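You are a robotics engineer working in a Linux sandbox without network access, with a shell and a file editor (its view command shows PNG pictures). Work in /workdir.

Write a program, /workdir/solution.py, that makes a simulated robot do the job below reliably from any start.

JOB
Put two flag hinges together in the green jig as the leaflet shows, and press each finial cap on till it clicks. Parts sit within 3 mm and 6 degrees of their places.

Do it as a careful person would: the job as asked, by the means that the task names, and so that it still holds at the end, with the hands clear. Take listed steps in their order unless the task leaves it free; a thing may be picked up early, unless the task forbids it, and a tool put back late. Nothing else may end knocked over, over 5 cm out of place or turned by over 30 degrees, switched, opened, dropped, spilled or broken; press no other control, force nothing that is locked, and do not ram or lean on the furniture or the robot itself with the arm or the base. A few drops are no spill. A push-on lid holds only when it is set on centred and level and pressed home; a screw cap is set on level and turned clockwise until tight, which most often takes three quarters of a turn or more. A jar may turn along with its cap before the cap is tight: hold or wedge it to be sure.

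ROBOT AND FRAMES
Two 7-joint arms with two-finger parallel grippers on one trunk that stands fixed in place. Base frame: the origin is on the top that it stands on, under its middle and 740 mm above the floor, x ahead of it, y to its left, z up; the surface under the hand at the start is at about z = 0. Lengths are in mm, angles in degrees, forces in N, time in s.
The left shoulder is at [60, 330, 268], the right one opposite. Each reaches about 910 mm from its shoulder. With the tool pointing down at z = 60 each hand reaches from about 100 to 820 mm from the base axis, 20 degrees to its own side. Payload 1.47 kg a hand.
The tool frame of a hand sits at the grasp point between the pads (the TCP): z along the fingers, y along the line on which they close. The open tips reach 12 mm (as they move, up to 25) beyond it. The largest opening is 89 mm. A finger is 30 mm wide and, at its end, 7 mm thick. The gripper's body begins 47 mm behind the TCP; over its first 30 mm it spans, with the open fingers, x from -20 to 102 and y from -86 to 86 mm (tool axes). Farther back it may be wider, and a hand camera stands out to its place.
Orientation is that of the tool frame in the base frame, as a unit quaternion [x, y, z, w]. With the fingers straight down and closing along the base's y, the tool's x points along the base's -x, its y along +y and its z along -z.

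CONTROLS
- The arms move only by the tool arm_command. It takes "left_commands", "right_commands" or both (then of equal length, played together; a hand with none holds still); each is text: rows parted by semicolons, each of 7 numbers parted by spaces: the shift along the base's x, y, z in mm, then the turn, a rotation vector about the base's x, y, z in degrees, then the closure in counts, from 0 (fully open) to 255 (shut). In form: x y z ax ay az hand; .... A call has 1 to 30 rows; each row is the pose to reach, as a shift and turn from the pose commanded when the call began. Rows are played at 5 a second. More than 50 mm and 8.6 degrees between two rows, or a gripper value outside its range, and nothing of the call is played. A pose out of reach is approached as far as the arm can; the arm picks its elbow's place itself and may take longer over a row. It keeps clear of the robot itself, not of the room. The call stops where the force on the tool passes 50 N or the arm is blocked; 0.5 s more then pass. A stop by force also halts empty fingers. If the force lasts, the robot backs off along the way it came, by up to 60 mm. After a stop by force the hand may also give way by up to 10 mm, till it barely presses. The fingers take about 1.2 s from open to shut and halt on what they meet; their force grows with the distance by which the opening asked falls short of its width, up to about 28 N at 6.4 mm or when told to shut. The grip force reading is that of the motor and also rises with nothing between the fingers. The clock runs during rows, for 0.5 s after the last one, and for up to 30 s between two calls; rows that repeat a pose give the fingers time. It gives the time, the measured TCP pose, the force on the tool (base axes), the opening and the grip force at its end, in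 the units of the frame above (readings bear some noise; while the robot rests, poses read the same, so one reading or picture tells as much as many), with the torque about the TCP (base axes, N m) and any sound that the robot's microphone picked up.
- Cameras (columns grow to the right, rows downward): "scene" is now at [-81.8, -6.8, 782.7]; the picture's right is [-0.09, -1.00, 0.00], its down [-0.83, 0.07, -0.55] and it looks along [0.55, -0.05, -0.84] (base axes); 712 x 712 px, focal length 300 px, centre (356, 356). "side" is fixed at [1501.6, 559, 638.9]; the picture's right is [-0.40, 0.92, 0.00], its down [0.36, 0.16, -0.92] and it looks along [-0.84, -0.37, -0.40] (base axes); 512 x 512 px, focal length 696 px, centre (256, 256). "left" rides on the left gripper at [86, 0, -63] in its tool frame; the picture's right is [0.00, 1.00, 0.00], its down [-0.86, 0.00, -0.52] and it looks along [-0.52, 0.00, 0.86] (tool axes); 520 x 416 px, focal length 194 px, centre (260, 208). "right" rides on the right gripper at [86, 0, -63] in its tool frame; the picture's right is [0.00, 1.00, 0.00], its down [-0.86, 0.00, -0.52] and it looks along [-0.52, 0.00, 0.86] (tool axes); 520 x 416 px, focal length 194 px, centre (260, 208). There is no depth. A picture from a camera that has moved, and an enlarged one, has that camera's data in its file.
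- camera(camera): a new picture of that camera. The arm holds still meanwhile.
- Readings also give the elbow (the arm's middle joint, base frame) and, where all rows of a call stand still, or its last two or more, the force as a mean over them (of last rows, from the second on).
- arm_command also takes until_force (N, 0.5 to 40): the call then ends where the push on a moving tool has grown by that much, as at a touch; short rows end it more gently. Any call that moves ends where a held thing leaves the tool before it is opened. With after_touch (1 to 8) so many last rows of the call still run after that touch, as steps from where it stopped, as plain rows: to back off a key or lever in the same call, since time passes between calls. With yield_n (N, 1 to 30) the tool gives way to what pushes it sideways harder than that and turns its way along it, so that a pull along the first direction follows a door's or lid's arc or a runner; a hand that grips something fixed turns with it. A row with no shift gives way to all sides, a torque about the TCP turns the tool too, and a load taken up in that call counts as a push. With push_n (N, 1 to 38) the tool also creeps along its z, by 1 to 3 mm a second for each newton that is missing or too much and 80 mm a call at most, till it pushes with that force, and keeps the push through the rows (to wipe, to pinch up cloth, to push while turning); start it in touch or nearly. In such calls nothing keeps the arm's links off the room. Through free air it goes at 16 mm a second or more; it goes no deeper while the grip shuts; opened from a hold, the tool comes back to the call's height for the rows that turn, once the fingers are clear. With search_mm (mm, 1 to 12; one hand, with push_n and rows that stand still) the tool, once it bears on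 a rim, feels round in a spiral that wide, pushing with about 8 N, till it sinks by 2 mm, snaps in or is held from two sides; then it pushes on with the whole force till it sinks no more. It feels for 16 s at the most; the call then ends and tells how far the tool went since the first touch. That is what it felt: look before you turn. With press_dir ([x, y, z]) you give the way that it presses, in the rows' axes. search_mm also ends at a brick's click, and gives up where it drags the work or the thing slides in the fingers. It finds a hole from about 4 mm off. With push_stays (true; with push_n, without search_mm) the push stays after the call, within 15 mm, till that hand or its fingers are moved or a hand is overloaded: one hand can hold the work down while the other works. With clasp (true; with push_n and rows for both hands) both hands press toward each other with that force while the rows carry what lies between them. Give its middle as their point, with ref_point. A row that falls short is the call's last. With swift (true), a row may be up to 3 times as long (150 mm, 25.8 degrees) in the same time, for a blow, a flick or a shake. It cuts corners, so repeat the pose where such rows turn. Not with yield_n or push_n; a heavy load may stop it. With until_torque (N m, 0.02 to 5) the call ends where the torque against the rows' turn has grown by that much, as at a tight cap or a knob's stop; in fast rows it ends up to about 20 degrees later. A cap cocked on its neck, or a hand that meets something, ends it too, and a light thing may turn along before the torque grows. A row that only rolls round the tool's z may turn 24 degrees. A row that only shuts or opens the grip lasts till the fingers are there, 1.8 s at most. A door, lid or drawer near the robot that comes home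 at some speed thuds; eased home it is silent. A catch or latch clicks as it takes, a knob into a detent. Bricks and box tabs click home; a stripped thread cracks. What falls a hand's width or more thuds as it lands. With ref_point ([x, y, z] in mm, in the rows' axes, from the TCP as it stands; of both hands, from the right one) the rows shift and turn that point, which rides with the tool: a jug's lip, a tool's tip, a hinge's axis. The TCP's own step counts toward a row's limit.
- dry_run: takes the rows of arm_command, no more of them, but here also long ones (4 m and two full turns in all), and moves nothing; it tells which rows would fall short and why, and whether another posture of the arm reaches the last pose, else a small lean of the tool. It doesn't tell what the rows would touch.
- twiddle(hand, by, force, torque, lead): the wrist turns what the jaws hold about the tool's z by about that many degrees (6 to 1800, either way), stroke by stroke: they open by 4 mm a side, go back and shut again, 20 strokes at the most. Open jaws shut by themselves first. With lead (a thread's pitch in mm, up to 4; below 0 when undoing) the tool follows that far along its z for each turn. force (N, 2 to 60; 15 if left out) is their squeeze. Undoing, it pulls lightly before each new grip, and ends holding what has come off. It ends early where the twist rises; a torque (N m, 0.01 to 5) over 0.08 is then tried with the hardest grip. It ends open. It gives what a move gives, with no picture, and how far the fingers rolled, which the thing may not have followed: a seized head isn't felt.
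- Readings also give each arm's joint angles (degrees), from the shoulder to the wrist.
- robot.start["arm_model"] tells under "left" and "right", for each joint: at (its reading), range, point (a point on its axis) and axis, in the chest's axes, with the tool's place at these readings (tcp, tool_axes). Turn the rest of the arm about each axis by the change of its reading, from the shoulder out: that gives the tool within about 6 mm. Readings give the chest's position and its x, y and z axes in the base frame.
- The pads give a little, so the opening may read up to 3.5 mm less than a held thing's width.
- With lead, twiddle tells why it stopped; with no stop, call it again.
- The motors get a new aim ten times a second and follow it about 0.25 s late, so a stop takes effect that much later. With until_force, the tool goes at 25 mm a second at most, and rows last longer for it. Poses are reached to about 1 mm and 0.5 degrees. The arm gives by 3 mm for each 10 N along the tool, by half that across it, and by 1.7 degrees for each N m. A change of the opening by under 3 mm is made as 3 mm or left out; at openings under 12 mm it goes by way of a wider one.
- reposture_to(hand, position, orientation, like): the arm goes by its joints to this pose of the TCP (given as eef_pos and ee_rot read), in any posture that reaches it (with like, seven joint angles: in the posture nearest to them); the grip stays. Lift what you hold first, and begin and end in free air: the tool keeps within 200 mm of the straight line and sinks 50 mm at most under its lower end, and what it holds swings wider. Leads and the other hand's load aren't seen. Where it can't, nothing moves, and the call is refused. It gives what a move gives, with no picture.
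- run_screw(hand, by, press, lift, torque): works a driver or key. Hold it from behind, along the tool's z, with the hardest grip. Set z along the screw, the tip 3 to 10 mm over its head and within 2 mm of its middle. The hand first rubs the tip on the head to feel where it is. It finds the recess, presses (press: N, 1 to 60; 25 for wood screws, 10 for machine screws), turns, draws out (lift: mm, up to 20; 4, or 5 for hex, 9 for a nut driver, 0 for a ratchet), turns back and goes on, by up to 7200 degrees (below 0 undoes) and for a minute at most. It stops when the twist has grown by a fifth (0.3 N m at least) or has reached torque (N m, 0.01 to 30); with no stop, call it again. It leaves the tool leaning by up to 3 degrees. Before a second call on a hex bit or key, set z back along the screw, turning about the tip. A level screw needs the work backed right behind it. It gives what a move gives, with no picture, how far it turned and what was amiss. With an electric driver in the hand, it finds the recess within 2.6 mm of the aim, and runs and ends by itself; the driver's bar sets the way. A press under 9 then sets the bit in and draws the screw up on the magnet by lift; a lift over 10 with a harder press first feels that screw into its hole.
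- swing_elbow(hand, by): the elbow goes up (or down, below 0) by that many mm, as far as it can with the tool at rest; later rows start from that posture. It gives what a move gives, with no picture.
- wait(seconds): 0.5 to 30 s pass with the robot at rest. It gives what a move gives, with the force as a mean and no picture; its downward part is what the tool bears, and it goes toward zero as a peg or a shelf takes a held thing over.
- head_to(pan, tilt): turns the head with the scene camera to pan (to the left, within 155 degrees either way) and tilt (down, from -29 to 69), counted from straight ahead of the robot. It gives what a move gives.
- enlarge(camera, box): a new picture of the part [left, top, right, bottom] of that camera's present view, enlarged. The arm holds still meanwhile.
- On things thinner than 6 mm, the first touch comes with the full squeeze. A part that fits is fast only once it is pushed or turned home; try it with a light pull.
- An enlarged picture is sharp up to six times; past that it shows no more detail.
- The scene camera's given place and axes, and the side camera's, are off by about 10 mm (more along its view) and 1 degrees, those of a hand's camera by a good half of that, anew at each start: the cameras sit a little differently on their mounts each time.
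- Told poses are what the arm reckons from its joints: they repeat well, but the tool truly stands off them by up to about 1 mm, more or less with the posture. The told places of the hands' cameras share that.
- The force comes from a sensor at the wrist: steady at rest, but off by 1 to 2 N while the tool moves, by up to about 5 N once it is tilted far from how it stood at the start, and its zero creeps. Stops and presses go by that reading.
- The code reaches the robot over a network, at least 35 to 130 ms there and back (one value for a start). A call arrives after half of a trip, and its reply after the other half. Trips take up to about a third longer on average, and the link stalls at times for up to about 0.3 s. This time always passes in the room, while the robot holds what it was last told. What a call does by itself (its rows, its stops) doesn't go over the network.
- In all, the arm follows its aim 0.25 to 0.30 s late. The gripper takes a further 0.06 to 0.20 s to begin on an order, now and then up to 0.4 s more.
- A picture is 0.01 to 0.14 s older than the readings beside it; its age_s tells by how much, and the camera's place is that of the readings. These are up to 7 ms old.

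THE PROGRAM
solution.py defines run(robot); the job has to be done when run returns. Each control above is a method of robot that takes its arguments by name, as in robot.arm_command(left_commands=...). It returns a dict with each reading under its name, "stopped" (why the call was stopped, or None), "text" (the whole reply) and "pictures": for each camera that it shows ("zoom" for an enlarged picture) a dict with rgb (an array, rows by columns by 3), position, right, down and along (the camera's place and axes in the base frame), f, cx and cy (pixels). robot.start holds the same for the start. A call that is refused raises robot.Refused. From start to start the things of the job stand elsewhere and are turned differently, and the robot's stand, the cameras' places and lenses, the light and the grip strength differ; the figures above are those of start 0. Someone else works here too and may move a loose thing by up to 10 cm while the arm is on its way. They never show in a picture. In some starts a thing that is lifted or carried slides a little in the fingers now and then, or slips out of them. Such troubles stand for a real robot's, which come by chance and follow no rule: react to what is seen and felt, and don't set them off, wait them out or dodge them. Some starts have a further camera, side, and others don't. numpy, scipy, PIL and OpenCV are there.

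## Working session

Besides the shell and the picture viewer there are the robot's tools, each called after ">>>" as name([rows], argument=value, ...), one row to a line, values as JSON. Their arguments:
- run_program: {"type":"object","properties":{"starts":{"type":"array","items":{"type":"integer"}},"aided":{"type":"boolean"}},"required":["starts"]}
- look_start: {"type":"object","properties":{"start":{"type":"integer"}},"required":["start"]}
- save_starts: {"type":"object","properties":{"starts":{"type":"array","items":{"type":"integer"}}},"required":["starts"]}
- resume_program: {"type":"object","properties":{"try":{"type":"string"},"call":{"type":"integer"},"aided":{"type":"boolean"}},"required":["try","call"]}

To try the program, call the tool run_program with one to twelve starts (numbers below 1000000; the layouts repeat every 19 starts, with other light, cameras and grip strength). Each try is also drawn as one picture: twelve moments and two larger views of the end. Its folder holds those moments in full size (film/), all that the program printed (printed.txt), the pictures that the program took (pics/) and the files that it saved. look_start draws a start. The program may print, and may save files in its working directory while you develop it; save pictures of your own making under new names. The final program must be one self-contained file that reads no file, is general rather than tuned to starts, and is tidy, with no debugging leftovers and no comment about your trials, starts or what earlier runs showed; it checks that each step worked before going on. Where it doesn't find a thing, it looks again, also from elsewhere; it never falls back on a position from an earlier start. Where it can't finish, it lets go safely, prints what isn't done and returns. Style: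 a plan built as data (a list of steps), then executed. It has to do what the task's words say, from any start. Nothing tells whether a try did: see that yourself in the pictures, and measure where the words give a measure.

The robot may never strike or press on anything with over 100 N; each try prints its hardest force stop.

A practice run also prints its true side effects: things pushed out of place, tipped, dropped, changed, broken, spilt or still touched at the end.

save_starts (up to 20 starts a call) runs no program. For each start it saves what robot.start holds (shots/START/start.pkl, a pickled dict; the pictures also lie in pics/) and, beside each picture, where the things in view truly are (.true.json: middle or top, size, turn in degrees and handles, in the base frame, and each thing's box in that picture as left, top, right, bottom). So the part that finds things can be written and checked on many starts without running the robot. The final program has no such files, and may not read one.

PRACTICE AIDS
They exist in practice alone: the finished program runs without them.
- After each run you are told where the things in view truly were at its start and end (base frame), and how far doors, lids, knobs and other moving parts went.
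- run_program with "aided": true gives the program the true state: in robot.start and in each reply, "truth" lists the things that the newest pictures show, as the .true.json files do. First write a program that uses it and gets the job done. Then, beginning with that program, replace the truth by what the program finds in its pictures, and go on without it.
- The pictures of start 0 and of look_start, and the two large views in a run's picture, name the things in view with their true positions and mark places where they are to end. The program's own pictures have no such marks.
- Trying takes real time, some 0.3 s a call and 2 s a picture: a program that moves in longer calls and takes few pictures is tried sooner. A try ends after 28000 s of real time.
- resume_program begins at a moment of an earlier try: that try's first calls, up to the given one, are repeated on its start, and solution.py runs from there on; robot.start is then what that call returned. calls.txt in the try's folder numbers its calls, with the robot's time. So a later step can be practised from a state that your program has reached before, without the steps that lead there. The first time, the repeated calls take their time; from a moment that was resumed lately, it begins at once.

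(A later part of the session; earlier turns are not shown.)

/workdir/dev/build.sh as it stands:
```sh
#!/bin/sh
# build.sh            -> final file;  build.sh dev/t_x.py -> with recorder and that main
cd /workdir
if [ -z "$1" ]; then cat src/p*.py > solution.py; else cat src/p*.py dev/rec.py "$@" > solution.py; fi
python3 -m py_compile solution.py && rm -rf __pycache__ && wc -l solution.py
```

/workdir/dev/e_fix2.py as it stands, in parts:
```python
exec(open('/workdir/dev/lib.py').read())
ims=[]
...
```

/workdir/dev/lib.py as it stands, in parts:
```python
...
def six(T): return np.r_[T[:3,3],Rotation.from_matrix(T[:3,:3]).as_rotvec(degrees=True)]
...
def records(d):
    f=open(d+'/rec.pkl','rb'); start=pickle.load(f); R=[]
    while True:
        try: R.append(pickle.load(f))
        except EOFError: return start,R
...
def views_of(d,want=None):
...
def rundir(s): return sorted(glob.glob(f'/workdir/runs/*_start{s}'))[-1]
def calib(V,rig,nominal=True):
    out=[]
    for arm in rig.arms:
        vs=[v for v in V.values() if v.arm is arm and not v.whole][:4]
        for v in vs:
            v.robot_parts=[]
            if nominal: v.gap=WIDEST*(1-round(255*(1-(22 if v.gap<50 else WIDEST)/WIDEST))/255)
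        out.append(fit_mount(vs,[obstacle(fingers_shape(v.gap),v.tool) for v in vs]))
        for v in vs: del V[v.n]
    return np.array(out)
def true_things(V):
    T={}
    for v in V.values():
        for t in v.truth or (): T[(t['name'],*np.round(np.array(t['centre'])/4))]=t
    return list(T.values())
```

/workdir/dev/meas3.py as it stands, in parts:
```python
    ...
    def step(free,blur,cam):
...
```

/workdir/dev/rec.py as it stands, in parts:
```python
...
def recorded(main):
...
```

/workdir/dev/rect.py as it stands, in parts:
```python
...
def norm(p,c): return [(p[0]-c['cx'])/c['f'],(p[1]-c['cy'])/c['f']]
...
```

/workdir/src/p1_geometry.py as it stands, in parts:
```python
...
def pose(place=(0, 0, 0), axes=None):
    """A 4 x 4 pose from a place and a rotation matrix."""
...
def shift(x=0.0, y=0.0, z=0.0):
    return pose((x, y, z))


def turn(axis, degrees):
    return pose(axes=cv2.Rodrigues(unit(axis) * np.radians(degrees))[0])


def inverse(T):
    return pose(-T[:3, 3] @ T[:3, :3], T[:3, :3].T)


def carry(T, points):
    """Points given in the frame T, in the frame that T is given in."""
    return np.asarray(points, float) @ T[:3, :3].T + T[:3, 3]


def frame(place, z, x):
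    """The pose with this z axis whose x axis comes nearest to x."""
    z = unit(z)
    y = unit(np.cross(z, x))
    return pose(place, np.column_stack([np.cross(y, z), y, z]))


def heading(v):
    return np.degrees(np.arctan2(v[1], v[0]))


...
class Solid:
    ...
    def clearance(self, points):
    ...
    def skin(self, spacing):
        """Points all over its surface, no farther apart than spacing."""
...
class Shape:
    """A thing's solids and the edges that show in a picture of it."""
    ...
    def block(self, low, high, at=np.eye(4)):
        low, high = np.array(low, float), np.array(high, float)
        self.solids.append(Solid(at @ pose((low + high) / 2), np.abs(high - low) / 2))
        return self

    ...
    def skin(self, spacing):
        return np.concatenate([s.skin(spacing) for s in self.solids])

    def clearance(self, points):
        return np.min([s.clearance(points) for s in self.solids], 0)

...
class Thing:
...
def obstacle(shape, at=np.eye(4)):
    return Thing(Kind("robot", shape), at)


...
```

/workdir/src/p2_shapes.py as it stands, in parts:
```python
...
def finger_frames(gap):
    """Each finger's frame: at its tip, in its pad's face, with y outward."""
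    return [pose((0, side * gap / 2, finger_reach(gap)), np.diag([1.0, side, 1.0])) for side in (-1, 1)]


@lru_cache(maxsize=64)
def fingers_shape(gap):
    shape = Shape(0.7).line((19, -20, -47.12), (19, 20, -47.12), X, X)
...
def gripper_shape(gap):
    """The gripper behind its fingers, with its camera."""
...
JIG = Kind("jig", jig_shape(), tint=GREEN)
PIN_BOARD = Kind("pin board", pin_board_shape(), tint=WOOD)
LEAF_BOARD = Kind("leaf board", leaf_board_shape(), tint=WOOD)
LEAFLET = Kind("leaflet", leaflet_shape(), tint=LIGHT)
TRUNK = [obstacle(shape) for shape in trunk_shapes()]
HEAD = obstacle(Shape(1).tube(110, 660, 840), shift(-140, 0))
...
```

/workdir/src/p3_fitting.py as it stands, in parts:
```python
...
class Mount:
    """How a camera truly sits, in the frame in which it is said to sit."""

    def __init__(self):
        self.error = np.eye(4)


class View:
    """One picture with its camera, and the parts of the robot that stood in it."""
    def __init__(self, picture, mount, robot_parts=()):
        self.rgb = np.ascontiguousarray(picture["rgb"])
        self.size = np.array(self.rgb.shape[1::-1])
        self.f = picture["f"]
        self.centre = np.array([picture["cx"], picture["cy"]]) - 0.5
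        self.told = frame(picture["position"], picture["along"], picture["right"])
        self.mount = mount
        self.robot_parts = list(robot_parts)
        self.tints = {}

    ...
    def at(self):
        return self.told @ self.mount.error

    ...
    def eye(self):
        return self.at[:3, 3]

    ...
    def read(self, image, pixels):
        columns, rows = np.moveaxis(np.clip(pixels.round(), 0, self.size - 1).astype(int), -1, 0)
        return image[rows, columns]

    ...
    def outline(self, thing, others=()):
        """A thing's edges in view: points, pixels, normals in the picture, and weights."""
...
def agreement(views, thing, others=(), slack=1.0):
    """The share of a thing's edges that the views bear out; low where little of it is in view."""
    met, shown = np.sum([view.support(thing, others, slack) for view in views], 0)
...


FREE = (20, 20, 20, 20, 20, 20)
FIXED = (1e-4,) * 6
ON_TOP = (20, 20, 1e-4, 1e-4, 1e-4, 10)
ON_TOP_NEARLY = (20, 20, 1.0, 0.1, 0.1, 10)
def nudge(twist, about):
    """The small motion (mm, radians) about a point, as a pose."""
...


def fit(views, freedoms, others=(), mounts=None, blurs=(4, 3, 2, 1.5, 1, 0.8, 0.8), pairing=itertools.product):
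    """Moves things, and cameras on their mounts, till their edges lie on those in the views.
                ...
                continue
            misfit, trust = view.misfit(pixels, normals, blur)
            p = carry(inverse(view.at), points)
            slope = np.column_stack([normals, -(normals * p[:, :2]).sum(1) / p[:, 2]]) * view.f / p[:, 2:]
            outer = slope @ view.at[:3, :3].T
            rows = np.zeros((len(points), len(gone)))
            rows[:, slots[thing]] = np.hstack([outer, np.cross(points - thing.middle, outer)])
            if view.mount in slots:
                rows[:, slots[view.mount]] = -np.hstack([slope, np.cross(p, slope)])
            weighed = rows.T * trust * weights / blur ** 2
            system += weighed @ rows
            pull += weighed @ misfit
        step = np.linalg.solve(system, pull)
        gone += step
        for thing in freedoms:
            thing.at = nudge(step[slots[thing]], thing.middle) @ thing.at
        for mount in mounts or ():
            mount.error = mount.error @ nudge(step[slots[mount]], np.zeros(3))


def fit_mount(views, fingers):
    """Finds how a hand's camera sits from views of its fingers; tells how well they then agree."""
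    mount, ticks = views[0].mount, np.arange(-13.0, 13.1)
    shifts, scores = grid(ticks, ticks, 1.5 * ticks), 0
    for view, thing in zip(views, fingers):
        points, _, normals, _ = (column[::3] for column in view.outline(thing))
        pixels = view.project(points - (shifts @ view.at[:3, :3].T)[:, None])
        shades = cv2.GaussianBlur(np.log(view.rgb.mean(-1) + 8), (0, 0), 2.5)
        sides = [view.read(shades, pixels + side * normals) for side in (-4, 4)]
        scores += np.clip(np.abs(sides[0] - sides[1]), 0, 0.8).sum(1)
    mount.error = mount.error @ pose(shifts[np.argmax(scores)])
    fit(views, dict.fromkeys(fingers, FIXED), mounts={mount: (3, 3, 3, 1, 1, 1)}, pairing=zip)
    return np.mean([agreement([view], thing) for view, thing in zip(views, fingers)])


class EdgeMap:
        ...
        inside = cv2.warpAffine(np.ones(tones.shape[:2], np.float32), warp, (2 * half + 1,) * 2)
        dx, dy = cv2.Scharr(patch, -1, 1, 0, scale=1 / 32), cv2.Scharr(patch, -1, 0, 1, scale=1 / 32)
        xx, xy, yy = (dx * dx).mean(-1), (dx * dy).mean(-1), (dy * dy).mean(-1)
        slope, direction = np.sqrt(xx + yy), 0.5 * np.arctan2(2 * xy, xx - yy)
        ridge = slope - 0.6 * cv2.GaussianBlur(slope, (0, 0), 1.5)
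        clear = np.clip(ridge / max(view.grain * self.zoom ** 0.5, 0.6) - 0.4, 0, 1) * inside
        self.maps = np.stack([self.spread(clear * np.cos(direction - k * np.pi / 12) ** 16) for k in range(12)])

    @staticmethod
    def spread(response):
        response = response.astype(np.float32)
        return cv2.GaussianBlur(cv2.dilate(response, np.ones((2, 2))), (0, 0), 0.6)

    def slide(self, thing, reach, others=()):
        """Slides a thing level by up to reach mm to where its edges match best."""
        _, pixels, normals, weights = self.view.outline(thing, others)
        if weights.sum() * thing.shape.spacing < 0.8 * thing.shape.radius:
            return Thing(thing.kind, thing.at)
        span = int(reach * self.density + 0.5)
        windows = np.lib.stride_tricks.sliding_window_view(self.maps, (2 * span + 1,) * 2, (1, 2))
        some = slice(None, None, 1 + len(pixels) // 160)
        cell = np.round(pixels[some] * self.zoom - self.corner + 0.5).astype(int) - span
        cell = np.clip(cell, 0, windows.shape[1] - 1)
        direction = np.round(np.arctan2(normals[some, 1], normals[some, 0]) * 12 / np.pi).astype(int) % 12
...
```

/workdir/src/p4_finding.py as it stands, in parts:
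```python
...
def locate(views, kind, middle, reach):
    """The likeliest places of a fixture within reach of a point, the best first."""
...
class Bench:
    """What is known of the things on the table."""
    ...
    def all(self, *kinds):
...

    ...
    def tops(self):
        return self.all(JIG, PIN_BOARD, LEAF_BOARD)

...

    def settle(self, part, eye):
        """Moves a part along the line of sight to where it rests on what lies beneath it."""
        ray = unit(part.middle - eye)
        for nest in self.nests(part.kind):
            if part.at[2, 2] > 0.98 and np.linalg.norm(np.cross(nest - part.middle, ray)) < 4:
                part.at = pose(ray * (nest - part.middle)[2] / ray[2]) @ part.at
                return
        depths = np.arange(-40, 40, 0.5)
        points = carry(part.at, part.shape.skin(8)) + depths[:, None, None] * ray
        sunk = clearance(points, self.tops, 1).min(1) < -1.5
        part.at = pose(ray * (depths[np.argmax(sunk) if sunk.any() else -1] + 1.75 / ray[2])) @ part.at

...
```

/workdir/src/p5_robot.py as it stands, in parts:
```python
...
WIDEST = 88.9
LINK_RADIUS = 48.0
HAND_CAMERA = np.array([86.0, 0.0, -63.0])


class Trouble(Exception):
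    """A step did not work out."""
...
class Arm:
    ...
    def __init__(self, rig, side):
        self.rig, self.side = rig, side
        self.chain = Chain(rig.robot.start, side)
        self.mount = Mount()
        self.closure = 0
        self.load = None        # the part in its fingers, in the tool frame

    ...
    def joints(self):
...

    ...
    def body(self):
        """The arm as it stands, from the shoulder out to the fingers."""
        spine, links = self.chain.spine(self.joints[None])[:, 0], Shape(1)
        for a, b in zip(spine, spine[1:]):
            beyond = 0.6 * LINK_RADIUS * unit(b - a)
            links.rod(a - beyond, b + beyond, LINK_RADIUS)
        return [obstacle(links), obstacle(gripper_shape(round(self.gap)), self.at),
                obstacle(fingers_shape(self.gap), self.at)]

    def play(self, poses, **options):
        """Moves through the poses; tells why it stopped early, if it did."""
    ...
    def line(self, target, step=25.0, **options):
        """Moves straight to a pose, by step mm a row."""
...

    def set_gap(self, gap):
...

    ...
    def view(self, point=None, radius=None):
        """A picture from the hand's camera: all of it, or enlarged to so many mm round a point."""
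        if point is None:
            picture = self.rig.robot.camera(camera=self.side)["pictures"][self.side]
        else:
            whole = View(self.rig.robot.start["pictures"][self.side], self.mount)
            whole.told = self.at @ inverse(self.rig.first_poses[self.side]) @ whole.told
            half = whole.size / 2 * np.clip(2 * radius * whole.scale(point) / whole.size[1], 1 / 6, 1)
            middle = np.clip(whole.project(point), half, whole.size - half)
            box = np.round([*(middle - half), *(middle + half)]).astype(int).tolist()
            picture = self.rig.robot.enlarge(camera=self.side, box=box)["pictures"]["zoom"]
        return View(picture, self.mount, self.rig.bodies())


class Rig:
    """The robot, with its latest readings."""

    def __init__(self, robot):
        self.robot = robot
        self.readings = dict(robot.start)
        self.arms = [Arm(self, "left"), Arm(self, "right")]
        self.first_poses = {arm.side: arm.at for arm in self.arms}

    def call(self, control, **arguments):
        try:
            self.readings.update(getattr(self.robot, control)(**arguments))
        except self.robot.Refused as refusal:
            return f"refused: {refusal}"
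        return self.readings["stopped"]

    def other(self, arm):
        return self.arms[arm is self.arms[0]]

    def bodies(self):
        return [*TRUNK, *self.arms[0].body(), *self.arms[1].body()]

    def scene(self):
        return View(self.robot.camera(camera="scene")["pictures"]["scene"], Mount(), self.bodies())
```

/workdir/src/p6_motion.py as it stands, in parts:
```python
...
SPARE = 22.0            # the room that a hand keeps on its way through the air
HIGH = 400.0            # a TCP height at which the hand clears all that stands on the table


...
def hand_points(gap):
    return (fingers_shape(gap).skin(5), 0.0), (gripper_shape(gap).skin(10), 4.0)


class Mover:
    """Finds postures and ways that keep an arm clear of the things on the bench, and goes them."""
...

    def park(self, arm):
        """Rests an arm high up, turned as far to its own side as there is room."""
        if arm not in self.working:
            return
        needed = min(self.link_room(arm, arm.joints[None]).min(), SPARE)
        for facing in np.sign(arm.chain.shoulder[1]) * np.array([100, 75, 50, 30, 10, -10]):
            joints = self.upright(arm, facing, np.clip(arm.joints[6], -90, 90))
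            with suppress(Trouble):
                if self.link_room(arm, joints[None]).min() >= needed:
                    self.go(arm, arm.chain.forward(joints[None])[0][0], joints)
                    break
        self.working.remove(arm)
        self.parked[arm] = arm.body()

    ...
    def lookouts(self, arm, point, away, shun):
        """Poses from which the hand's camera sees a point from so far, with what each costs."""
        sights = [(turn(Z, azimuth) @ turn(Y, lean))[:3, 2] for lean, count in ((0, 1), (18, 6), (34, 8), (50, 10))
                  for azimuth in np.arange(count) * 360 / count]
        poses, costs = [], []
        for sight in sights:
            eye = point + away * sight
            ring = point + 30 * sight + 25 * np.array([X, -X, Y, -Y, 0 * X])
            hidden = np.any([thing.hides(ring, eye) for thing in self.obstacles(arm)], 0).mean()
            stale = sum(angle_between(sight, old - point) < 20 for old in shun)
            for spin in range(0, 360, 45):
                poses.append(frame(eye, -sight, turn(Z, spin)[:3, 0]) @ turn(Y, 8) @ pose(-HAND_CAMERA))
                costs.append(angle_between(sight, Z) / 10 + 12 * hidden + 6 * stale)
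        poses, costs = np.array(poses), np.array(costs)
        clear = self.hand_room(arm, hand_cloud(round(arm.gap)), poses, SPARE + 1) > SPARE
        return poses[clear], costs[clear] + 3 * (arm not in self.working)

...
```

```bash
cd /workdir && python3 - <<'E'
p='src/p2_shapes.py'; s=open(p).read()
a=s.index('@lru_cache(maxsize=64)\ndef fingers_shape'); b=s.index('@lru_cache(maxsize=64)\ndef gripper_shape')
s=s[:a]+'''def finger_shape():
    shape = Shape(0.7).block((-15, 0, -38.5), (15, 2, -1.42)).block((-15.6, 2, -40), (15.6, 6.9, -2.4))
    shape.block((-12.5, 2, -2.4), (12.5, 6.9, 0)).block((-8, 6.9, -40), (8, 13.8, -6.5))
    shape.line((-15, 0, -35), (-15, 0, -5), -Y, -Y).line((-11, 0, -1.42), (11, 0, -1.42), -Y, -Y)
    shape.line((15.6, 2.5, -2.38), (15.6, 5.5, -2.38), X, X).line((16, 6.9, -30), (16, 6.9, -4), X, X)
    shape.line((-16, 2.5, -40), (-16, 4, -40), -Z, -Z).line((16, 2.5, -40.1), (16, 5.5, -40.1), -Z, -Z)
    return shape.line((8, 13.8, -30), (8, 13.8, -13), X, X)


'''+s[b:]
s=s.replace('TRUNK = [','FINGER = finger_shape()\nTRUNK = [')
open(p,'w').write(s)
p='src/p3_fitting.py'; s=open(p).read()
s=s.replace('''    """How a camera truly sits, in the frame in which it is said to sit."""

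    def __init__(self):
        self.error = np.eye(4)
''','''    """How a camera truly sits, in the frame in which it is said to sit. Fits turn it about the pivot."""

    def __init__(self, pivot=(0, 0, 0)):
        self.error = np.eye(4)
        self.pivot = pivot
''')
s=s.replace("mount.error = mount.error @ nudge(step[slots[mount]], np.zeros(3))","mount.error = nudge(step[slots[mount]], mount.pivot) @ mount.error")
s=s.replace("""                rows[:, slots[view.mount]] = -np.hstack([slope, np.cross(p, slope)])
""","""                inner, levers = outer @ view.told[:3, :3], carry(inverse(view.told), points) - view.mount.pivot
                rows[:, slots[view.mount]] = -np.hstack([inner, np.cross(levers, inner)])
""")
s=s.replace("""    fit(views, dict.fromkeys(fingers, FIXED), mounts={mount: (3, 3, 3, 1, 1, 1)}, pairing=zip)""","""    fit(views, dict.fromkeys(fingers, SIDEWAYS), mounts={mount: (3, 3, 3, 0.1, 0.1, 0.1)}, pairing=zip)""")
s=s.replace("FIXED = (1e-4,) * 6\n","SIDEWAYS = (1e-4, 0.1, 1e-4, 1e-4, 1e-4, 1e-4)\nSWIVEL = (1e-4, 1e-4, 1e-4, 0.3, 0.3, 0.3)\n")
open(p,'w').write(s)
p='src/p5_robot.py'; s=open(p).read()
s=s.replace('''        self.mount = Mount()
        self.closure = 0
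''','''        self.first_picture = rig.robot.start["pictures"][side]
        self.camera = inverse(self.at) @ View(self.first_picture, Mount()).told
        self.mount = Mount(carry(inverse(self.camera), 8 * Z))
        self.closure = 0
''')
s=s.replace('''                obstacle(fingers_shape(self.gap), self.at)]''','''                *(obstacle(FINGER, self.at @ at) for at in finger_frames(self.gap))]''')
s=s.replace('''            whole = View(self.rig.robot.start["pictures"][self.side], self.mount)
            whole.told = self.at @ inverse(self.rig.first_poses[self.side]) @ whole.told
''','''            whole = View(self.first_picture, self.mount)
            whole.told = self.at @ self.camera
''')
s=s.replace("        self.first_poses = {arm.side: arm.at for arm in self.arms}\n","")
s=s.replace("HAND_CAMERA = np.array([86.0, 0.0, -63.0])\n","")
open(p,'w').write(s)
p='src/p6_motion.py'; s=open(p).read()
s=s.replace("    return (fingers_shape(gap).skin(5), 0.0), (gripper_shape(gap).skin(10), 4.0)","    fingers = np.concatenate([carry(at, FINGER.skin(5)) for at in finger_frames(gap)])\n    return (fingers, 0.0), (gripper_shape(gap).skin(10), 4.0)")
s=s.replace("pose(-HAND_CAMERA)","pose(-arm.camera[:3, 3])")
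open(p,'w').write(s)
p='dev/lib.py'; s=open(p).read()
a=s.index('def calib('); b=s.index('def true_things')
s=s[:a]+'''def calib(V,rig):
    out=[]
    for arm in rig.arms:
        vs=[v for v in V.values() if v.arm is arm and not v.whole][:4]
        for v in vs: v.robot_parts=[]; v.told=arm.camera
        F=[obstacle(FINGER,finger_frames(v.gap)[i%2]) for i,v in enumerate(vs)]
        out.append(fit_mount(vs,F)); arm.F=F
        for v in vs: del V[v.n]
    return np.array(out)
'''+s[b:]
open(p,'w').write(s)
E
cat > /tmp/b.py <<'E'
exec(open('/workdir/dev/lib.py').read())
for s in (38,41,43,46,48,49,50,51,53,55):
    rig,V=views_of(rundir(s)); c=calib(V,rig); arm=rig.arms[1]
    H=[v for v in V.values() if v.arm is arm]; W=[v for v in H if v.whole]; T=[v for v in H if not v.whole]
    J=locate(W[-5:],JIG,np.array([250,0]),600)[0]
    e0=arm.mount.error.copy(); T.sort(key=lambda v:-len(v.outline(J)[0]))
    fit(W,{J:ON_TOP},blurs=(3,2,1)); fit(T[:3],{J:ON_TOP_NEARLY},mounts={arm.mount:SWIVEL},blurs=(6,5,4,3,3,2,2,1.5,1.5,1,1)); a0=agreement(T,J); j0=six(J.at); e1=arm.mount.error.copy()
    fit(H,{J:ON_TOP_NEARLY},mounts={arm.mount:SWIVEL},blurs=(2,1.5,1,1))
    print(s,c,'gap %.2f %.2f'%(arm.F[1].at[1,3]-arm.F[0].at[1,3],arm.F[3].at[1,3]-arm.F[2].at[1,3]),'jig',j0[2:3],J.at[2,:2]*57.3,'%.2f %.2f'%(a0,agreement(T,J)),six(e0)[3:],six(e1)[3:],six(arm.mount.error)[3:])
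E
python3 /tmp/b.py
```

```text
38 [0.89 0.94] gap 22.04 89.04 jig [0.63] [ 0.05 -0.01] 0.86 0.86 [-0.02  0.54 -0.04] [-0.02  0.72  0.  ] [-0.01  0.72 -0.01]
41 [0.89 0.93] gap 22.07 89.04 jig [0.] [ 0.   -0.01] 0.00 0.00 [-0.08 -0.2   0.  ] [-0.08 -0.2   0.  ] [-0.15 -0.34  0.04]
43 [0.96 0.87] gap 22.17 88.96 jig [0.32] [0.  0.1] 0.76 0.77 [-0.04  0.05  0.14] [-0.16  0.11  0.15] [-0.11  0.13  0.14]
46 [0.87 0.9 ] gap 22.45 89.07 jig [0.33] [0.04 0.07] 0.84 0.85 [ 0.06 -0.44  0.09] [ 0.15 -0.57  0.11] [ 0.12 -0.52  0.1 ]
48 [0.94 0.93] gap 22.28 89.23 jig [-0.17] [-0.14  0.3 ] 0.77 0.79 [0.44 0.16 0.03] [ 0.64  0.31 -0.02] [0.59 0.29 0.  ]
49 [0.91 0.88] gap 22.16 89.35 jig [0.46] [-0.08  0.26] 0.72 0.74 [-0.11 -0.15 -0.47] [ 0.1 -0.1 -0.5] [ 0.1  -0.06 -0.5 ]
50 [0.92 0.92] gap 21.71 89.10 jig [-0.31] [-0.02  0.03] 0.94 0.94 [-0.28 -0.21  0.4 ] [-0.38 -0.14  0.42] [-0.47 -0.17  0.32]
51 [0.92 0.92] gap 22.27 89.15 jig [-0.59] [-0.08  0.21] 0.80 0.81 [-0.03  0.24  0.11] [0.07 0.26 0.17] [-0.05  0.26  0.14]
53 [0.94 0.9 ] gap 22.12 89.12 jig [0.07] [-0.05 -0.14] 0.80 0.80 [-0.09  0.03  0.13] [-0.38  0.01  0.16] [-0.34  0.04  0.18]
55 [0.87 0.95] gap 22.33 89.12 jig [-0.53] [-0.02  0.09] 0.81 0.85 [ 0.3  -0.18 -0.34] [ 0.57 -0.22 -0.28] [ 0.76 -0.11 -0.22]
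```

```bash
cd /workdir
cat > src/p7_looking.py <<'E'


# ---------------------------------------------------------------- looking round

SURVEY_RANGE, TILE = 470.0, 180.0       # how far off the bench is searched, and the radius of one picture


class Lookout:
    """Takes the cameras round the bench and keeps what is known of it up to date."""

    def __init__(self, mover):
        self.mover, self.rig, self.bench = mover, mover.rig, mover.bench

    def calibrate(self, arm):
        """Learns from its fingers how a hand's camera sits."""
        for roll in (0, 100, -100):
            self.mover.roll(arm, roll)
            views, fingers = [], []
            for gap in (22, WIDEST):
                arm.set_gap(gap)
                for at in finger_frames(arm.gap):
                    views.append(arm.in_hand(arm.view(carry(arm.at @ at, (0, 3, -20)), 36), []))
                    fingers.append(obstacle(FINGER, at))
            if fit_mount(views, fingers) > 0.7:
                return
            arm.mount.error = np.eye(4)
        raise Trouble(f"the {arm.side} camera does not make out its fingers")

    def all_round(self, arm):
        """Views to all sides from where a hand is."""
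        views = []
        for roll in (0, 120, -120):
            self.mover.roll(arm, roll)
            views.append(arm.view())
        return views
E
python3 - <<'E'
p='/workdir/src/p5_robot.py'; s=open(p).read()
s=s.replace('''

class Rig:''','''
    def in_hand(self, view, robot_parts):
        """The same view in the tool's frame."""
        return View({**view.picture, "position": self.camera[:3, 3], "right": self.camera[:3, 0],
                     "along": self.camera[:3, 2]}, self.mount, robot_parts)


class Rig:''')
open(p,'w').write(s)
p='/workdir/src/p3_fitting.py'; s=open(p).read()
s=s.replace('''        self.rgb = np.ascont''','''        self.picture = picture
        self.rgb = np.ascont''')
open(p,'w').write(s)
p='/workdir/src/p6_motion.py'; s=open(p).read()
s=s.replace("HIGH = 400.0            # a TCP height at which the hand clears all that stands on the table\n","HIGH = 500.0            # a TCP height from which a hand overlooks all that stands on the table\n")
s=s.replace('''    def park(self, arm):''','''    @staticmethod
    def roll(arm, angle):
        """Turns the last joint to an angle."""
        spin = (angle - arm.joints[6]) * np.sign(arm.chain.axes[6] @ arm.chain.tool[:3, 2])
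        if abs(spin) > 10:
            arm.play([arm.at @ turn(Z, part) for part in np.linspace(0, spin, int(abs(spin) / 20) + 2)[1:]])

    def park(self, arm):''')
open(p,'w').write(s)
E
cat > dev/t_open.py <<'E'
def main(robot):
    rig=Rig(robot); b=Bench(); mv=Mover(rig,b); lk=Lookout(mv)
    for arm in rig.arms: arm.line(shift(z=HIGH-arm.at[2,3])@arm.at,40)
    for arm in rig.arms:
        lk.calibrate(arm); lk.all_round(arm); print(arm.joints-robot.start[arm.side+'_joint angles'],arm.at[:3,3])
    rig.scene()
run=recorded(main)
E
dev/build.sh dev/t_open.py
```

```text
1351 solution.py
```

>>> run_program(starts=[1,7,13,31,36,55,22,25], aided=true)

```text
start 1: the program ran to its end; ended at 28 s after 27 calls; force stops 0; side effects: none; picture: runs/010_start1/film.png
truly, at the start (base frame, mm): headed hinge pin middle [612.0, 298.0, 60.0], turned 6.0 degrees; flag leaf middle [167.0, 87.0, 29.0], turned -43.0 degrees; flag leaf middle [251.0, -76.0, 26.0], turned -69.0 degrees; red thrust ring middle [632.0, 519.0, 4.0], turned -152.0 degrees; brass washer middle [713.0, 309.0, 28.0], turned 6.0 degrees; headed hinge pin middle [662.0, 303.0, 60.0], turned 6.0 degrees; flag leaf middle [190.0, -128.0, 20.0], turned 162.0 degrees; flag leaf middle [125.0, -70.0, 20.0], turned 176.0 degrees; red thrust ring middle [457.0, 306.0, 4.0], turned -4.0 degrees; brass washer middle [761.0, 314.0, 28.0], turned 6.0 degrees; black finial cap middle [690.0, 346.0, 25.0], turned 159.0 degrees; black finial cap middle [585.0, 192.0, 9.0], turned 97.0 degrees; flag hinge pair leaflet middle [349.0, 420.0, 133.0], turned 46.0 degrees; wooden leaf board middle [233.0, 30.0, 13.0], turned 29.0 degrees
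truly, at the end (base frame, mm): headed hinge pin middle [612.0, 298.0, 60.0], turned 6.0 degrees; flag leaf middle [167.0, 87.0, 29.0], turned -43.0 degrees; flag leaf middle [251.0, -76.0, 26.0], turned -69.0 degrees; red thrust ring middle [632.0, 519.0, 4.0], turned -152.0 degrees; brass washer middle [713.0, 309.0, 28.0], turned 6.0 degrees; headed hinge pin middle [662.0, 303.0, 60.0], turned 6.0 degrees; flag leaf middle [190.0, -128.0, 20.0], turned 162.0 degrees; flag leaf middle [125.0, -70.0, 20.0], turned 176.0 degrees; red thrust ring middle [457.0, 306.0, 4.0], turned -4.0 degrees; brass washer middle [761.0, 314.0, 28.0], turned 6.0 degrees; black finial cap middle [690.0, 346.0, 25.0], turned 159.0 degrees; black finial cap middle [585.0, 192.0, 9.0], turned 97.0 degrees; flag hinge pair leaflet middle [349.0, 420.0, 133.0], turned 46.0 degrees

start 7: the program ran to its end; ended at 28 s after 27 calls; force stops 0; side effects: none; picture: runs/010_start7/film.png
truly, at the start (base frame, mm): headed hinge pin middle [445.0, -516.0, 60.0], turned -72.0 degrees; flag leaf middle [92.0, -190.0, 20.0], turned 139.0 degrees; flag leaf middle [16.0, -146.0, 20.0], turned 177.0 degrees; red thrust ring middle [686.0, -543.0, 4.0], turned 114.0 degrees; brass washer middle [476.0, -613.0, 28.0], turned -72.0 degrees; headed hinge pin middle [460.0, -563.0, 60.0], turned -72.0 degrees; flag leaf middle [285.0, -157.0, 20.0], turned -132.0 degrees; flag leaf middle [187.0, -234.0, 20.0], turned 179.0 degrees; red thrust ring middle [378.0, -350.0, 21.0], turned -89.0 degrees; brass washer middle [491.0, -659.0, 28.0], turned -72.0 degrees; black finial cap middle [503.0, -441.0, 9.0], turned 80.0 degrees; black finial cap middle [397.0, -449.0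, 9.0], turned -91.0 degrees; flag hinge pair leaflet middle [560.0, -245.0, 133.0], turned -42.0 degrees; wooden pin board middle [500.0, -574.0, 17.0], turned -72.0 degrees
truly, at the end (base frame, mm): headed hinge pin middle [445.0, -516.0, 60.0], turned -72.0 degrees; flag leaf middle [92.0, -190.0, 20.0], turned 139.0 degrees; flag leaf middle [16.0, -146.0, 20.0], turned 177.0 degrees; red thrust ring middle [686.0, -543.0, 4.0], turned 114.0 degrees; brass washer middle [476.0, -613.0, 28.0], turned -72.0 degrees; headed hinge pin middle [460.0, -563.0, 60.0], turned -72.0 degrees; flag leaf middle [285.0, -157.0, 20.0], turned -132.0 degrees; flag leaf middle [187.0, -234.0, 20.0], turned 179.0 degrees; red thrust ring middle [378.0, -350.0, 21.0], turned -89.0 degrees; brass washer middle [491.0, -659.0, 28.0], turned -72.0 degrees; black finial cap middle [503.0, -441.0, 9.0], turned 80.0 degrees; black finial cap middle [397.0, -449.0, 9.0], turned -91.0 degrees

start 13: the program ran to its end; ended at 29 s after 28 calls; force stops 0; side effects: none; picture: runs/010_start13/film.png
truly, at the start (base frame, mm): headed hinge pin middle [103.0, 29.0, 60.0], turned -89.0 degrees; flag leaf middle [350.0, 496.0, 20.0], turned 3.0 degrees; flag leaf middle [308.0, 656.0, 20.0], turned -23.0 degrees; red thrust ring middle [318.0, -64.0, 4.0], turned 167.0 degrees; brass washer middle [105.0, -73.0, 28.0], turned -89.0 degrees; headed hinge pin middle [104.0, -21.0, 60.0], turned -89.0 degrees; flag leaf middle [131.0, 564.0, 32.0], turned -116.0 degrees; flag leaf middle [338.0, 438.0, 20.0], turned -77.0 degrees; red thrust ring middle [223.0, 181.0, 21.0], turned 40.0 degrees; brass washer middle [106.0, -121.0, 28.0], turned -89.0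 degrees; black finial cap middle [105.0, 154.0, 9.0], turned 66.0 degrees; black finial cap middle [340.0, -150.0, 9.0], turned 7.0 degrees; flag hinge pair leaflet middle [506.0, 265.0, 133.0], turned -91.0 degrees; wooden pin board middle [139.0, -42.0, 17.0], turned -89.0 degrees; wooden leaf board middle [102.0, 515.0, 13.0], turned -106.0 degrees
truly, at the end (base frame, mm): headed hinge pin middle [103.0, 29.0, 60.0], turned -89.0 degrees; flag leaf middle [350.0, 496.0, 20.0], turned 3.0 degrees; flag leaf middle [308.0, 656.0, 20.0], turned -23.0 degrees; red thrust ring middle [318.0, -64.0, 4.0], turned 167.0 degrees; brass washer middle [105.0, -73.0, 28.0], turned -89.0 degrees; headed hinge pin middle [104.0, -21.0, 60.0], turned -89.0 degrees; flag leaf middle [131.0, 564.0, 32.0], turned -116.0 degrees; flag leaf middle [338.0, 438.0, 20.0], turned -77.0 degrees; red thrust ring middle [223.0, 181.0, 21.0], turned 40.0 degrees; brass washer middle [106.0, -121.0, 28.0], turned -89.0 degrees; black finial cap middle [105.0, 154.0, 9.0], turned 66.0 degrees; black finial cap middle [340.0, -150.0, 9.0], turned 7.0 degrees

start 31: the program ran to its end; ended at 28 s after 27 calls; force stops 0; side effects: none; picture: runs/010_start31/film.png
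truly, at the start (base frame, mm): headed hinge pin middle [153.0, 194.0, 60.0], turned -130.0 degrees; flag leaf middle [480.0, 607.0, 20.0], turned -94.0 degrees; flag leaf middle [491.0, 477.0, 32.0], turned -143.0 degrees; red thrust ring middle [282.0, 423.0, 4.0], turned -70.0 degrees; brass washer middle [88.0, 115.0, 28.0], turned -130.0 degrees; headed hinge pin middle [121.0, 155.0, 60.0], turned -130.0 degrees; flag leaf middle [601.0, 612.0, 20.0], turned 114.0 degrees; flag leaf middle [638.0, 432.0, 20.0], turned -143.0 degrees; red thrust ring middle [67.0, 157.0, 11.0], turned -5.0 degrees; brass washer middle [57.0, 78.0, 28.0], turned -130.0 degrees; black finial cap middle [417.0, 207.0, 9.0], turned 166.0 degrees; black finial cap middle [181.0, -48.0, 9.0], turned -20.0 degrees; wooden leaf board middle [515.0, 504.0, 13.0], turned -129.0 degrees; flag hinge pair leaflet middle [567.0, 145.0, 133.0], turned -129.0 degrees; wooden pin board middle [134.0, 116.0, 17.0], turned -130.0 degrees
truly, at the end (base frame, mm): headed hinge pin middle [153.0, 194.0, 60.0], turned -130.0 degrees; flag leaf middle [480.0, 607.0, 20.0], turned -94.0 degrees; flag leaf middle [491.0, 477.0, 32.0], turned -143.0 degrees; red thrust ring middle [282.0, 423.0, 4.0], turned -70.0 degrees; brass washer middle [88.0, 115.0, 28.0], turned -130.0 degrees; headed hinge pin middle [121.0, 155.0, 60.0], turned -130.0 degrees; flag leaf middle [601.0, 612.0, 20.0], turned 114.0 degrees; flag leaf middle [638.0, 432.0, 20.0], turned -143.0 degrees; red thrust ring middle [67.0, 157.0, 11.0], turned -5.0 degrees; brass washer middle [57.0, 78.0, 28.0], turned -130.0 degrees; black finial cap middle [417.0, 207.0, 9.0], turned 166.0 degrees; black finial cap middle [181.0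, -48.0, 9.0], turned -20.0 degrees

start 36: the program ran to its end; ended at 30 s after 27 calls; force stops 0; side effects: none; picture: runs/010_start36/film.png
truly, at the start (base frame, mm): headed hinge pin middle [609.0, 359.0, 60.0], turned 36.0 degrees; flag leaf middle [114.0, 72.0, 20.0], turned 145.0 degrees; flag leaf middle [92.0, -58.0, 20.0], turned 45.0 degrees; red thrust ring middle [788.0, 347.0, 4.0], turned -65.0 degrees; brass washer middle [691.0, 418.0, 28.0], turned 36.0 degrees; headed hinge pin middle [649.0, 388.0, 60.0], turned 36.0 degrees; flag leaf middle [256.0, -140.0, 20.0], turned 22.0 degrees; flag leaf middle [213.0, 108.0, 6.0], turned -129.0 degrees; red thrust ring middle [517.0, 337.0, 4.0], turned -99.0 degrees; brass washer middle [730.0, 447.0, 28.0], turned 36.0 degrees; black finial cap middle [638.0, 263.0, 9.0], turned 23.0 degrees; black finial cap middle [493.0, 482.0, 9.0], turned 83.0 degrees; flag hinge pair leaflet middle [331.0, 472.0, 133.0], turned 52.0 degrees; wooden leaf board middle [251.0, 14.0, 13.0], turned 48.0 degrees; wooden pin board middle [646.0, 429.0, 17.0], turned 36.0 degrees
truly, at the end (base frame, mm): headed hinge pin middle [609.0, 359.0, 60.0], turned 36.0 degrees; flag leaf middle [114.0, 72.0, 20.0], turned 145.0 degrees; flag leaf middle [92.0, -58.0, 20.0], turned 45.0 degrees; red thrust ring middle [788.0, 347.0, 4.0], turned -65.0 degrees; brass washer middle [691.0, 418.0, 28.0], turned 36.0 degrees; headed hinge pin middle [649.0, 388.0, 60.0], turned 36.0 degrees; flag leaf middle [256.0, -140.0, 20.0], turned 22.0 degrees; flag leaf middle [213.0, 108.0, 6.0], turned -129.0 degrees; red thrust ring middle [517.0, 337.0, 4.0], turned -99.0 degrees; brass washer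 middle [730.0, 447.0, 28.0], turned 36.0 degrees; black finial cap middle [638.0, 263.0, 9.0], turned 23.0 degrees; black finial cap middle [493.0, 482.0, 9.0], turned 83.0 degrees; flag hinge pair leaflet middle [331.0, 472.0, 133.0], turned 52.0 degrees

start 55: the program ran to its end; ended at 28 s after 28 calls; force stops 0; side effects: none; picture: runs/010_start55/film.png
truly, at the start (base frame, mm): headed hinge pin middle [609.0, 359.0, 60.0], turned 36.0 degrees; flag leaf middle [114.0, 72.0, 20.0], turned 145.0 degrees; flag leaf middle [92.0, -58.0, 20.0], turned 45.0 degrees; red thrust ring middle [788.0, 347.0, 4.0], turned -65.0 degrees; brass washer middle [691.0, 418.0, 28.0], turned 36.0 degrees; headed hinge pin middle [649.0, 388.0, 60.0], turned 36.0 degrees; flag leaf middle [256.0, -140.0, 20.0], turned 22.0 degrees; flag leaf middle [213.0, 108.0, 6.0], turned -129.0 degrees; red thrust ring middle [517.0, 337.0, 4.0], turned -99.0 degrees; brass washer middle [730.0, 447.0, 28.0], turned 36.0 degrees; black finial cap middle [638.0, 263.0, 9.0], turned 23.0 degrees; black finial cap middle [493.0, 482.0, 9.0], turned 83.0 degrees; flag hinge pair leaflet middle [331.0, 472.0, 133.0], turned 52.0 degrees; wooden leaf board middle [251.0, 14.0, 13.0], turned 48.0 degrees
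truly, at the end (base frame, mm): headed hinge pin middle [609.0, 359.0, 60.0], turned 36.0 degrees; flag leaf middle [114.0, 72.0, 20.0], turned 145.0 degrees; flag leaf middle [92.0, -58.0, 20.0], turned 45.0 degrees; red thrust ring middle [788.0, 347.0, 4.0], turned -65.0 degrees; brass washer middle [691.0, 418.0, 28.0], turned 36.0 degrees; headed hinge pin middle [649.0, 388.0, 60.0], turned 36.0 degrees; flag leaf middle [256.0, -140.0, 20.0], turned 22.0 degrees; flag leaf middle [213.0, 108.0, 6.0], turned -129.0 degrees; red thrust ring middle [517.0, 337.0, 4.0], turned -99.0 degrees; brass washer middle [730.0, 447.0, 28.0], turned 36.0 degrees; black finial cap middle [638.0, 263.0, 9.0], turned 23.0 degrees; black finial cap middle [493.0, 482.0, 9.0], turned 83.0 degrees; flag hinge pair leaflet middle [331.0, 472.0, 133.0], turned 52.0 degrees

start 22: the program ran to its end; ended at 27 s after 27 calls; force stops 0; side effects: none; picture: runs/010_start22/film.png
truly, at the start (base frame, mm): headed hinge pin middle [177.0, 170.0, 60.0], turned -140.0 degrees; flag leaf middle [651.0, 549.0, 20.0], turned 124.0 degrees; flag leaf middle [566.0, 410.0, 20.0], turned 47.0 degrees; red thrust ring middle [8.0, 152.0, 4.0], turned -172.0 degrees; brass washer middle [99.0, 104.0, 28.0], turned -140.0 degrees; headed hinge pin middle [139.0, 138.0, 60.0], turned -140.0 degrees; flag leaf middle [355.0, 414.0, 20.0], turned 151.0 degrees; flag leaf middle [374.0, 223.0, 20.0], turned 173.0 degrees; red thrust ring middle [90.0, -61.0, 4.0], turned -157.0 degrees; brass washer middle [63.0, 73.0, 28.0], turned -140.0 degrees; black finial cap middle [219.0, 180.0, 16.0], turned -119.0 degrees; black finial cap middle [240.0, 303.0, 9.0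], turned -108.0 degrees; flag hinge pair leaflet middle [595.0, 170.0, 133.0], turned -142.0 degrees; wooden leaf board middle [534.0, 498.0, 13.0], turned -135.0 degrees; wooden pin board middle [145.0, 97.0, 17.0], turned -140.0 degrees
truly, at the end (base frame, mm): headed hinge pin middle [177.0, 170.0, 60.0], turned -140.0 degrees; flag leaf middle [651.0, 549.0, 20.0], turned 124.0 degrees; flag leaf middle [566.0, 410.0, 20.0], turned 47.0 degrees; red thrust ring middle [8.0, 152.0, 4.0], turned -172.0 degrees; brass washer middle [99.0, 104.0, 28.0], turned -140.0 degrees; headed hinge pin middle [139.0, 138.0, 60.0], turned -140.0 degrees; flag leaf middle [355.0, 414.0, 20.0], turned 151.0 degrees; flag leaf middle [374.0, 223.0, 20.0], turned 173.0 degrees; red thrust ring middle [90.0, -61.0, 4.0], turned -157.0 degrees; brass washer middle [63.0, 73.0, 28.0], turned -140.0 degrees; black finial cap middle [219.0, 180.0, 16.0], turned -119.0 degrees; black finial cap middle [240.0, 303.0, 9.0], turned -108.0 degrees

start 25: the program ran to its end; ended at 28 s after 27 calls; force stops 0; side effects: none; picture: runs/010_start25/film.png
truly, at the start (base frame, mm): headed hinge pin middle [512.0, -413.0, 60.0], turned -36.0 degrees; flag leaf middle [98.0, -123.0, 32.0], turned 68.0 degrees; flag leaf middle [111.0, -10.0, 27.0], turned -96.0 degrees; red thrust ring middle [383.0, -321.0, 21.0], turned -117.0 degrees; brass washer middle [594.0, -473.0, 28.0], turned -36.0 degrees; headed hinge pin middle [552.0, -442.0, 60.0], turned -36.0 degrees; flag leaf middle [198.0, 75.0, 20.0], turned -15.0 degrees; flag leaf middle [156.0, -262.0, 6.0], turned 6.0 degrees; red thrust ring middle [404.0, -420.0, 4.0], turned 51.0 degrees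; brass washer middle [633.0, -501.0, 28.0], turned -36.0 degrees; black finial cap middle [381.0, -183.0, 9.0], turned 78.0 degrees; black finial cap middle [440.0, -349.0, 9.0], turned -66.0 degrees; flag hinge pair leaflet middle [600.0, -92.0, 133.0], turned -36.0 degrees; wooden pin board middle [591.0, -427.0, 17.0], turned -36.0 degrees; wooden leaf board middle [118.0, -138.0, 13.0], turned -68.0 degrees
truly, at the end (base frame, mm): headed hinge pin middle [512.0, -413.0, 60.0], turned -36.0 degrees; flag leaf middle [98.0, -123.0, 32.0], turned 68.0 degrees; flag leaf middle [111.0, -10.0, 27.0], turned -96.0 degrees; red thrust ring middle [383.0, -321.0, 21.0], turned -117.0 degrees; brass washer middle [594.0, -473.0, 28.0], turned -36.0 degrees; headed hinge pin middle [552.0, -442.0, 60.0], turned -36.0 degrees; flag leaf middle [198.0, 75.0, 20.0], turned -15.0 degrees; flag leaf middle [156.0, -262.0, 6.0], turned 6.0 degrees; red thrust ring middle [404.0, -420.0, 4.0], turned 51.0 degrees; brass washer middle [633.0, -501.0, 28.0], turned -36.0 degrees; black finial cap middle [381.0, -183.0, 9.0], turned 78.0 degrees; black finial cap middle [440.0, -349.0, 9.0], turned -66.0 degrees
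```

```bash
cd /workdir && cat runs/010_start{1,55}/out.txt && python3 - <<'E'
p='/workdir/src/p4_finding.py'; s=open(p).read()
s=s.replace('''    def settle(self, part, eye):''','''    def find_fixture(self, views, kind, middle, reach):
        """The fixture of this kind that the views bear out best, apart from those that are known."""
        found = []
        for guess in locate(views, kind, middle, reach):
            fit(views, {guess: ON_TOP}, self.things, blurs=(6, 5, 4, 3, 2, 1.5, 1))
            foot = carry(guess.at, guess.shape.skin(20)) * [1, 1, 0] + Z
            if all((other.clearance(foot) < 0).mean() < 0.03 for other in self.all(JIG, LEAFLET, *BOARDS)):
                guess.score = agreement(views, guess, self.things) * np.clip(guess.score / 0.5, 0, 1)
                found.append(guess)
        return max(found, key=lambda guess: guess.score, default=Thing(kind, np.eye(4)))

    def settle(self, part, eye):''')
s=s.replace("self.all(JIG, PIN_BOARD, LEAF_BOARD)","self.all(JIG, *BOARDS)")
open(p,'w').write(s)
p='/workdir/src/p2_shapes.py'; s=open(p).read()
s=s.replace('LEAFLET = Kind','BOARDS = (PIN_BOARD, LEAF_BOARD)\nLEAFLET = Kind')
open(p,'w').write(s)
E
cat > dev/e_fix.py <<'E'
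exec(open('/workdir/dev/lib.py').read())
for s in (1,7,13,31,36,55,22,25):
    rig,V=views_of(f'/workdir/runs/010_start{s}'); calib(V,rig); T=true_things(V); V=[v for v in V.values() if v.arm]; t0=time.time(); b=Bench(); o=[]
    J=b.find_fixture(V,JIG,np.array([250,0]),600); b.things.append(J)
    for k,nm in((LEAFLET,'hinge pair'),(PIN_BOARD,'board'),(PIN_BOARD,'board'),(PIN_BOARD,'board')):
        L=b.find_fixture(V,k,J.middle,520); b.things.append(L)
        t=min([t for t in T if nm in t['name']],key=lambda t:np.linalg.norm(t['centre']-L.middle))
        o+=['|',carry(inverse(L.at),t['centre'])[:2].round(),round((heading(L.at[:,0])-t['yaw']+90)%180-90),'%.2f'%L.score]
    print(s,'jig %.2f'%J.score,*o,'%.1fs'%(time.time()-t0))
E
python3 dev/e_fix.py
```

```text
[  53.7    8.7  -36.1  -36.8  -16.5   26.7 -255.4] [351.6 453.6 500.4]
[  5.8  19.3   2.5 -57.8  -7.2  38.7  27.1] [463.1 -17.2 500.2]
wall 30 cpu 2
[-12.6  23.9   3.9 -26.3  14.5   7.7  40.3] [389.  346.  499.8]
[  4.3  20.2   1.8 -57.7  -5.2  37.5  23.1] [461.6  26.3 477.2]
wall 33 cpu 2Traceback (most recent call last):
  File "/workdir/dev/e_fix.py", line 7, in <module>
    t=min([t for t in T if nm in t['name']],key=lambda t:np.linalg.norm(t['centre']-L.middle))
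ValueError: min() iterable argument is empty
```

```bash
cd /workdir && cat > /tmp/a.py <<'E'
exec(open('/workdir/dev/lib.py').read())
for s in (1,7,13,31,36,55,22,25):
  st,R=records(f'/workdir/runs/010_start{s}')
  print(s,*[[ (int(r[h+'_joint angles'][0]-st[h+'_joint angles'][0]),int(r[h+'_joint angles'][6])) for n,kw,r in R if h+'_commands' in kw and ';' in kw[h+'_commands']] for h in('left','right')])
E
python3 /tmp/a.py | sed 's/ //g'; sed -i 's/T=true_things(V);/T=truth_of(s);/' dev/e_fix.py; sed -i "s/t=min(\[t for t in T if nm in t\['name'\]\],key/t=min([t for t in T if nm in t['name']] or T,key/" dev/e_fix.py; python3 dev/e_fix.py
```

```text
1[(-1,151),(28,8),(7,114),(53,-105)][(6,-139),(14,-3),(21,116),(5,-113)]
7[(10,-137),(15,-3),(21,117),(9,-113)][(0,156),(16,2),(4,118),(26,-117)]
13[(-1,155),(34,13),(9,110),(65,-99)][(0,-129),(7,-2),(17,116),(0,-113)]
31[(0,141),(19,4),(2,116),(35,-112)][(0,-130),(8,-2),(20,116),(0,-114)]
36[(-1,155),(21,4),(4,116),(36,-113)][(5,-139),(13,-3),(18,117),(7,-114)]
55[(5,-146),(-36,-21),(-39,-1),(-64,112),(-12,-100)][(5,-136),(11,-2),(15,117),(4,-114)]
22[(0,149),(16,2),(4,118),(21,-117)][(0,-130),(7,-2),(18,116),(-1,-114)]
25[(0,-129),(7,-2),(14,117),(0,-114)][(0,154),(15,1),(3,118),(25,-118)]
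1 jig 0.62 | [-6. -8.] 2 0.46 | [-480. -260.] -23 0.74 | [-2.  0.] 0 0.50 | [233.  30.] -29 0.00 8.9s
7 jig 0.52 | [-5. -8.] 2 0.47 | [-1.  1.] 0 0.60 | [1. 1.] 0 0.51 | [ 138. -103.] 45 0.00 8.2s
13 jig 0.59 | [ -0. -10.] 1 0.47 | [2. 3.] 1 0.59 | [2. 4.] 0 0.45 | [139. -42.] 89 0.00 8.9s
31 jig 0.63 | [-0. -8.] 1 0.47 | [1. 2.] 1 0.68 | [1. 0.] 0 0.53 | [134. 116.] -50 0.00 8.6s
36 jig 0.63 | [ 1. -2.] -1 0.51 | [-2.  1.] 0 0.75 | [-1.  0.] 0 0.55 | [251.  14.] -48 0.00 9.7s
55 jig 0.57 | [ -5. -12.] 0 0.55 | [-0.  1.] 0 0.74 | [-0. -1.] 0 0.52 | [251.  14.] -48 0.00 9.6s
22 jig 0.64 | [-1. -6.] 0 0.47 | [2. 1.] 1 0.65 | [3. 1.] 0 0.48 | [145.  97.] -40 0.00 8.9s
25 jig 0.56 | [  0. -11.] 0 0.44 | [ 1. -1.] 1 0.80 | [2. 0.] 0 0.45 | [ 118. -138.] 68 0.00 9.2s
```

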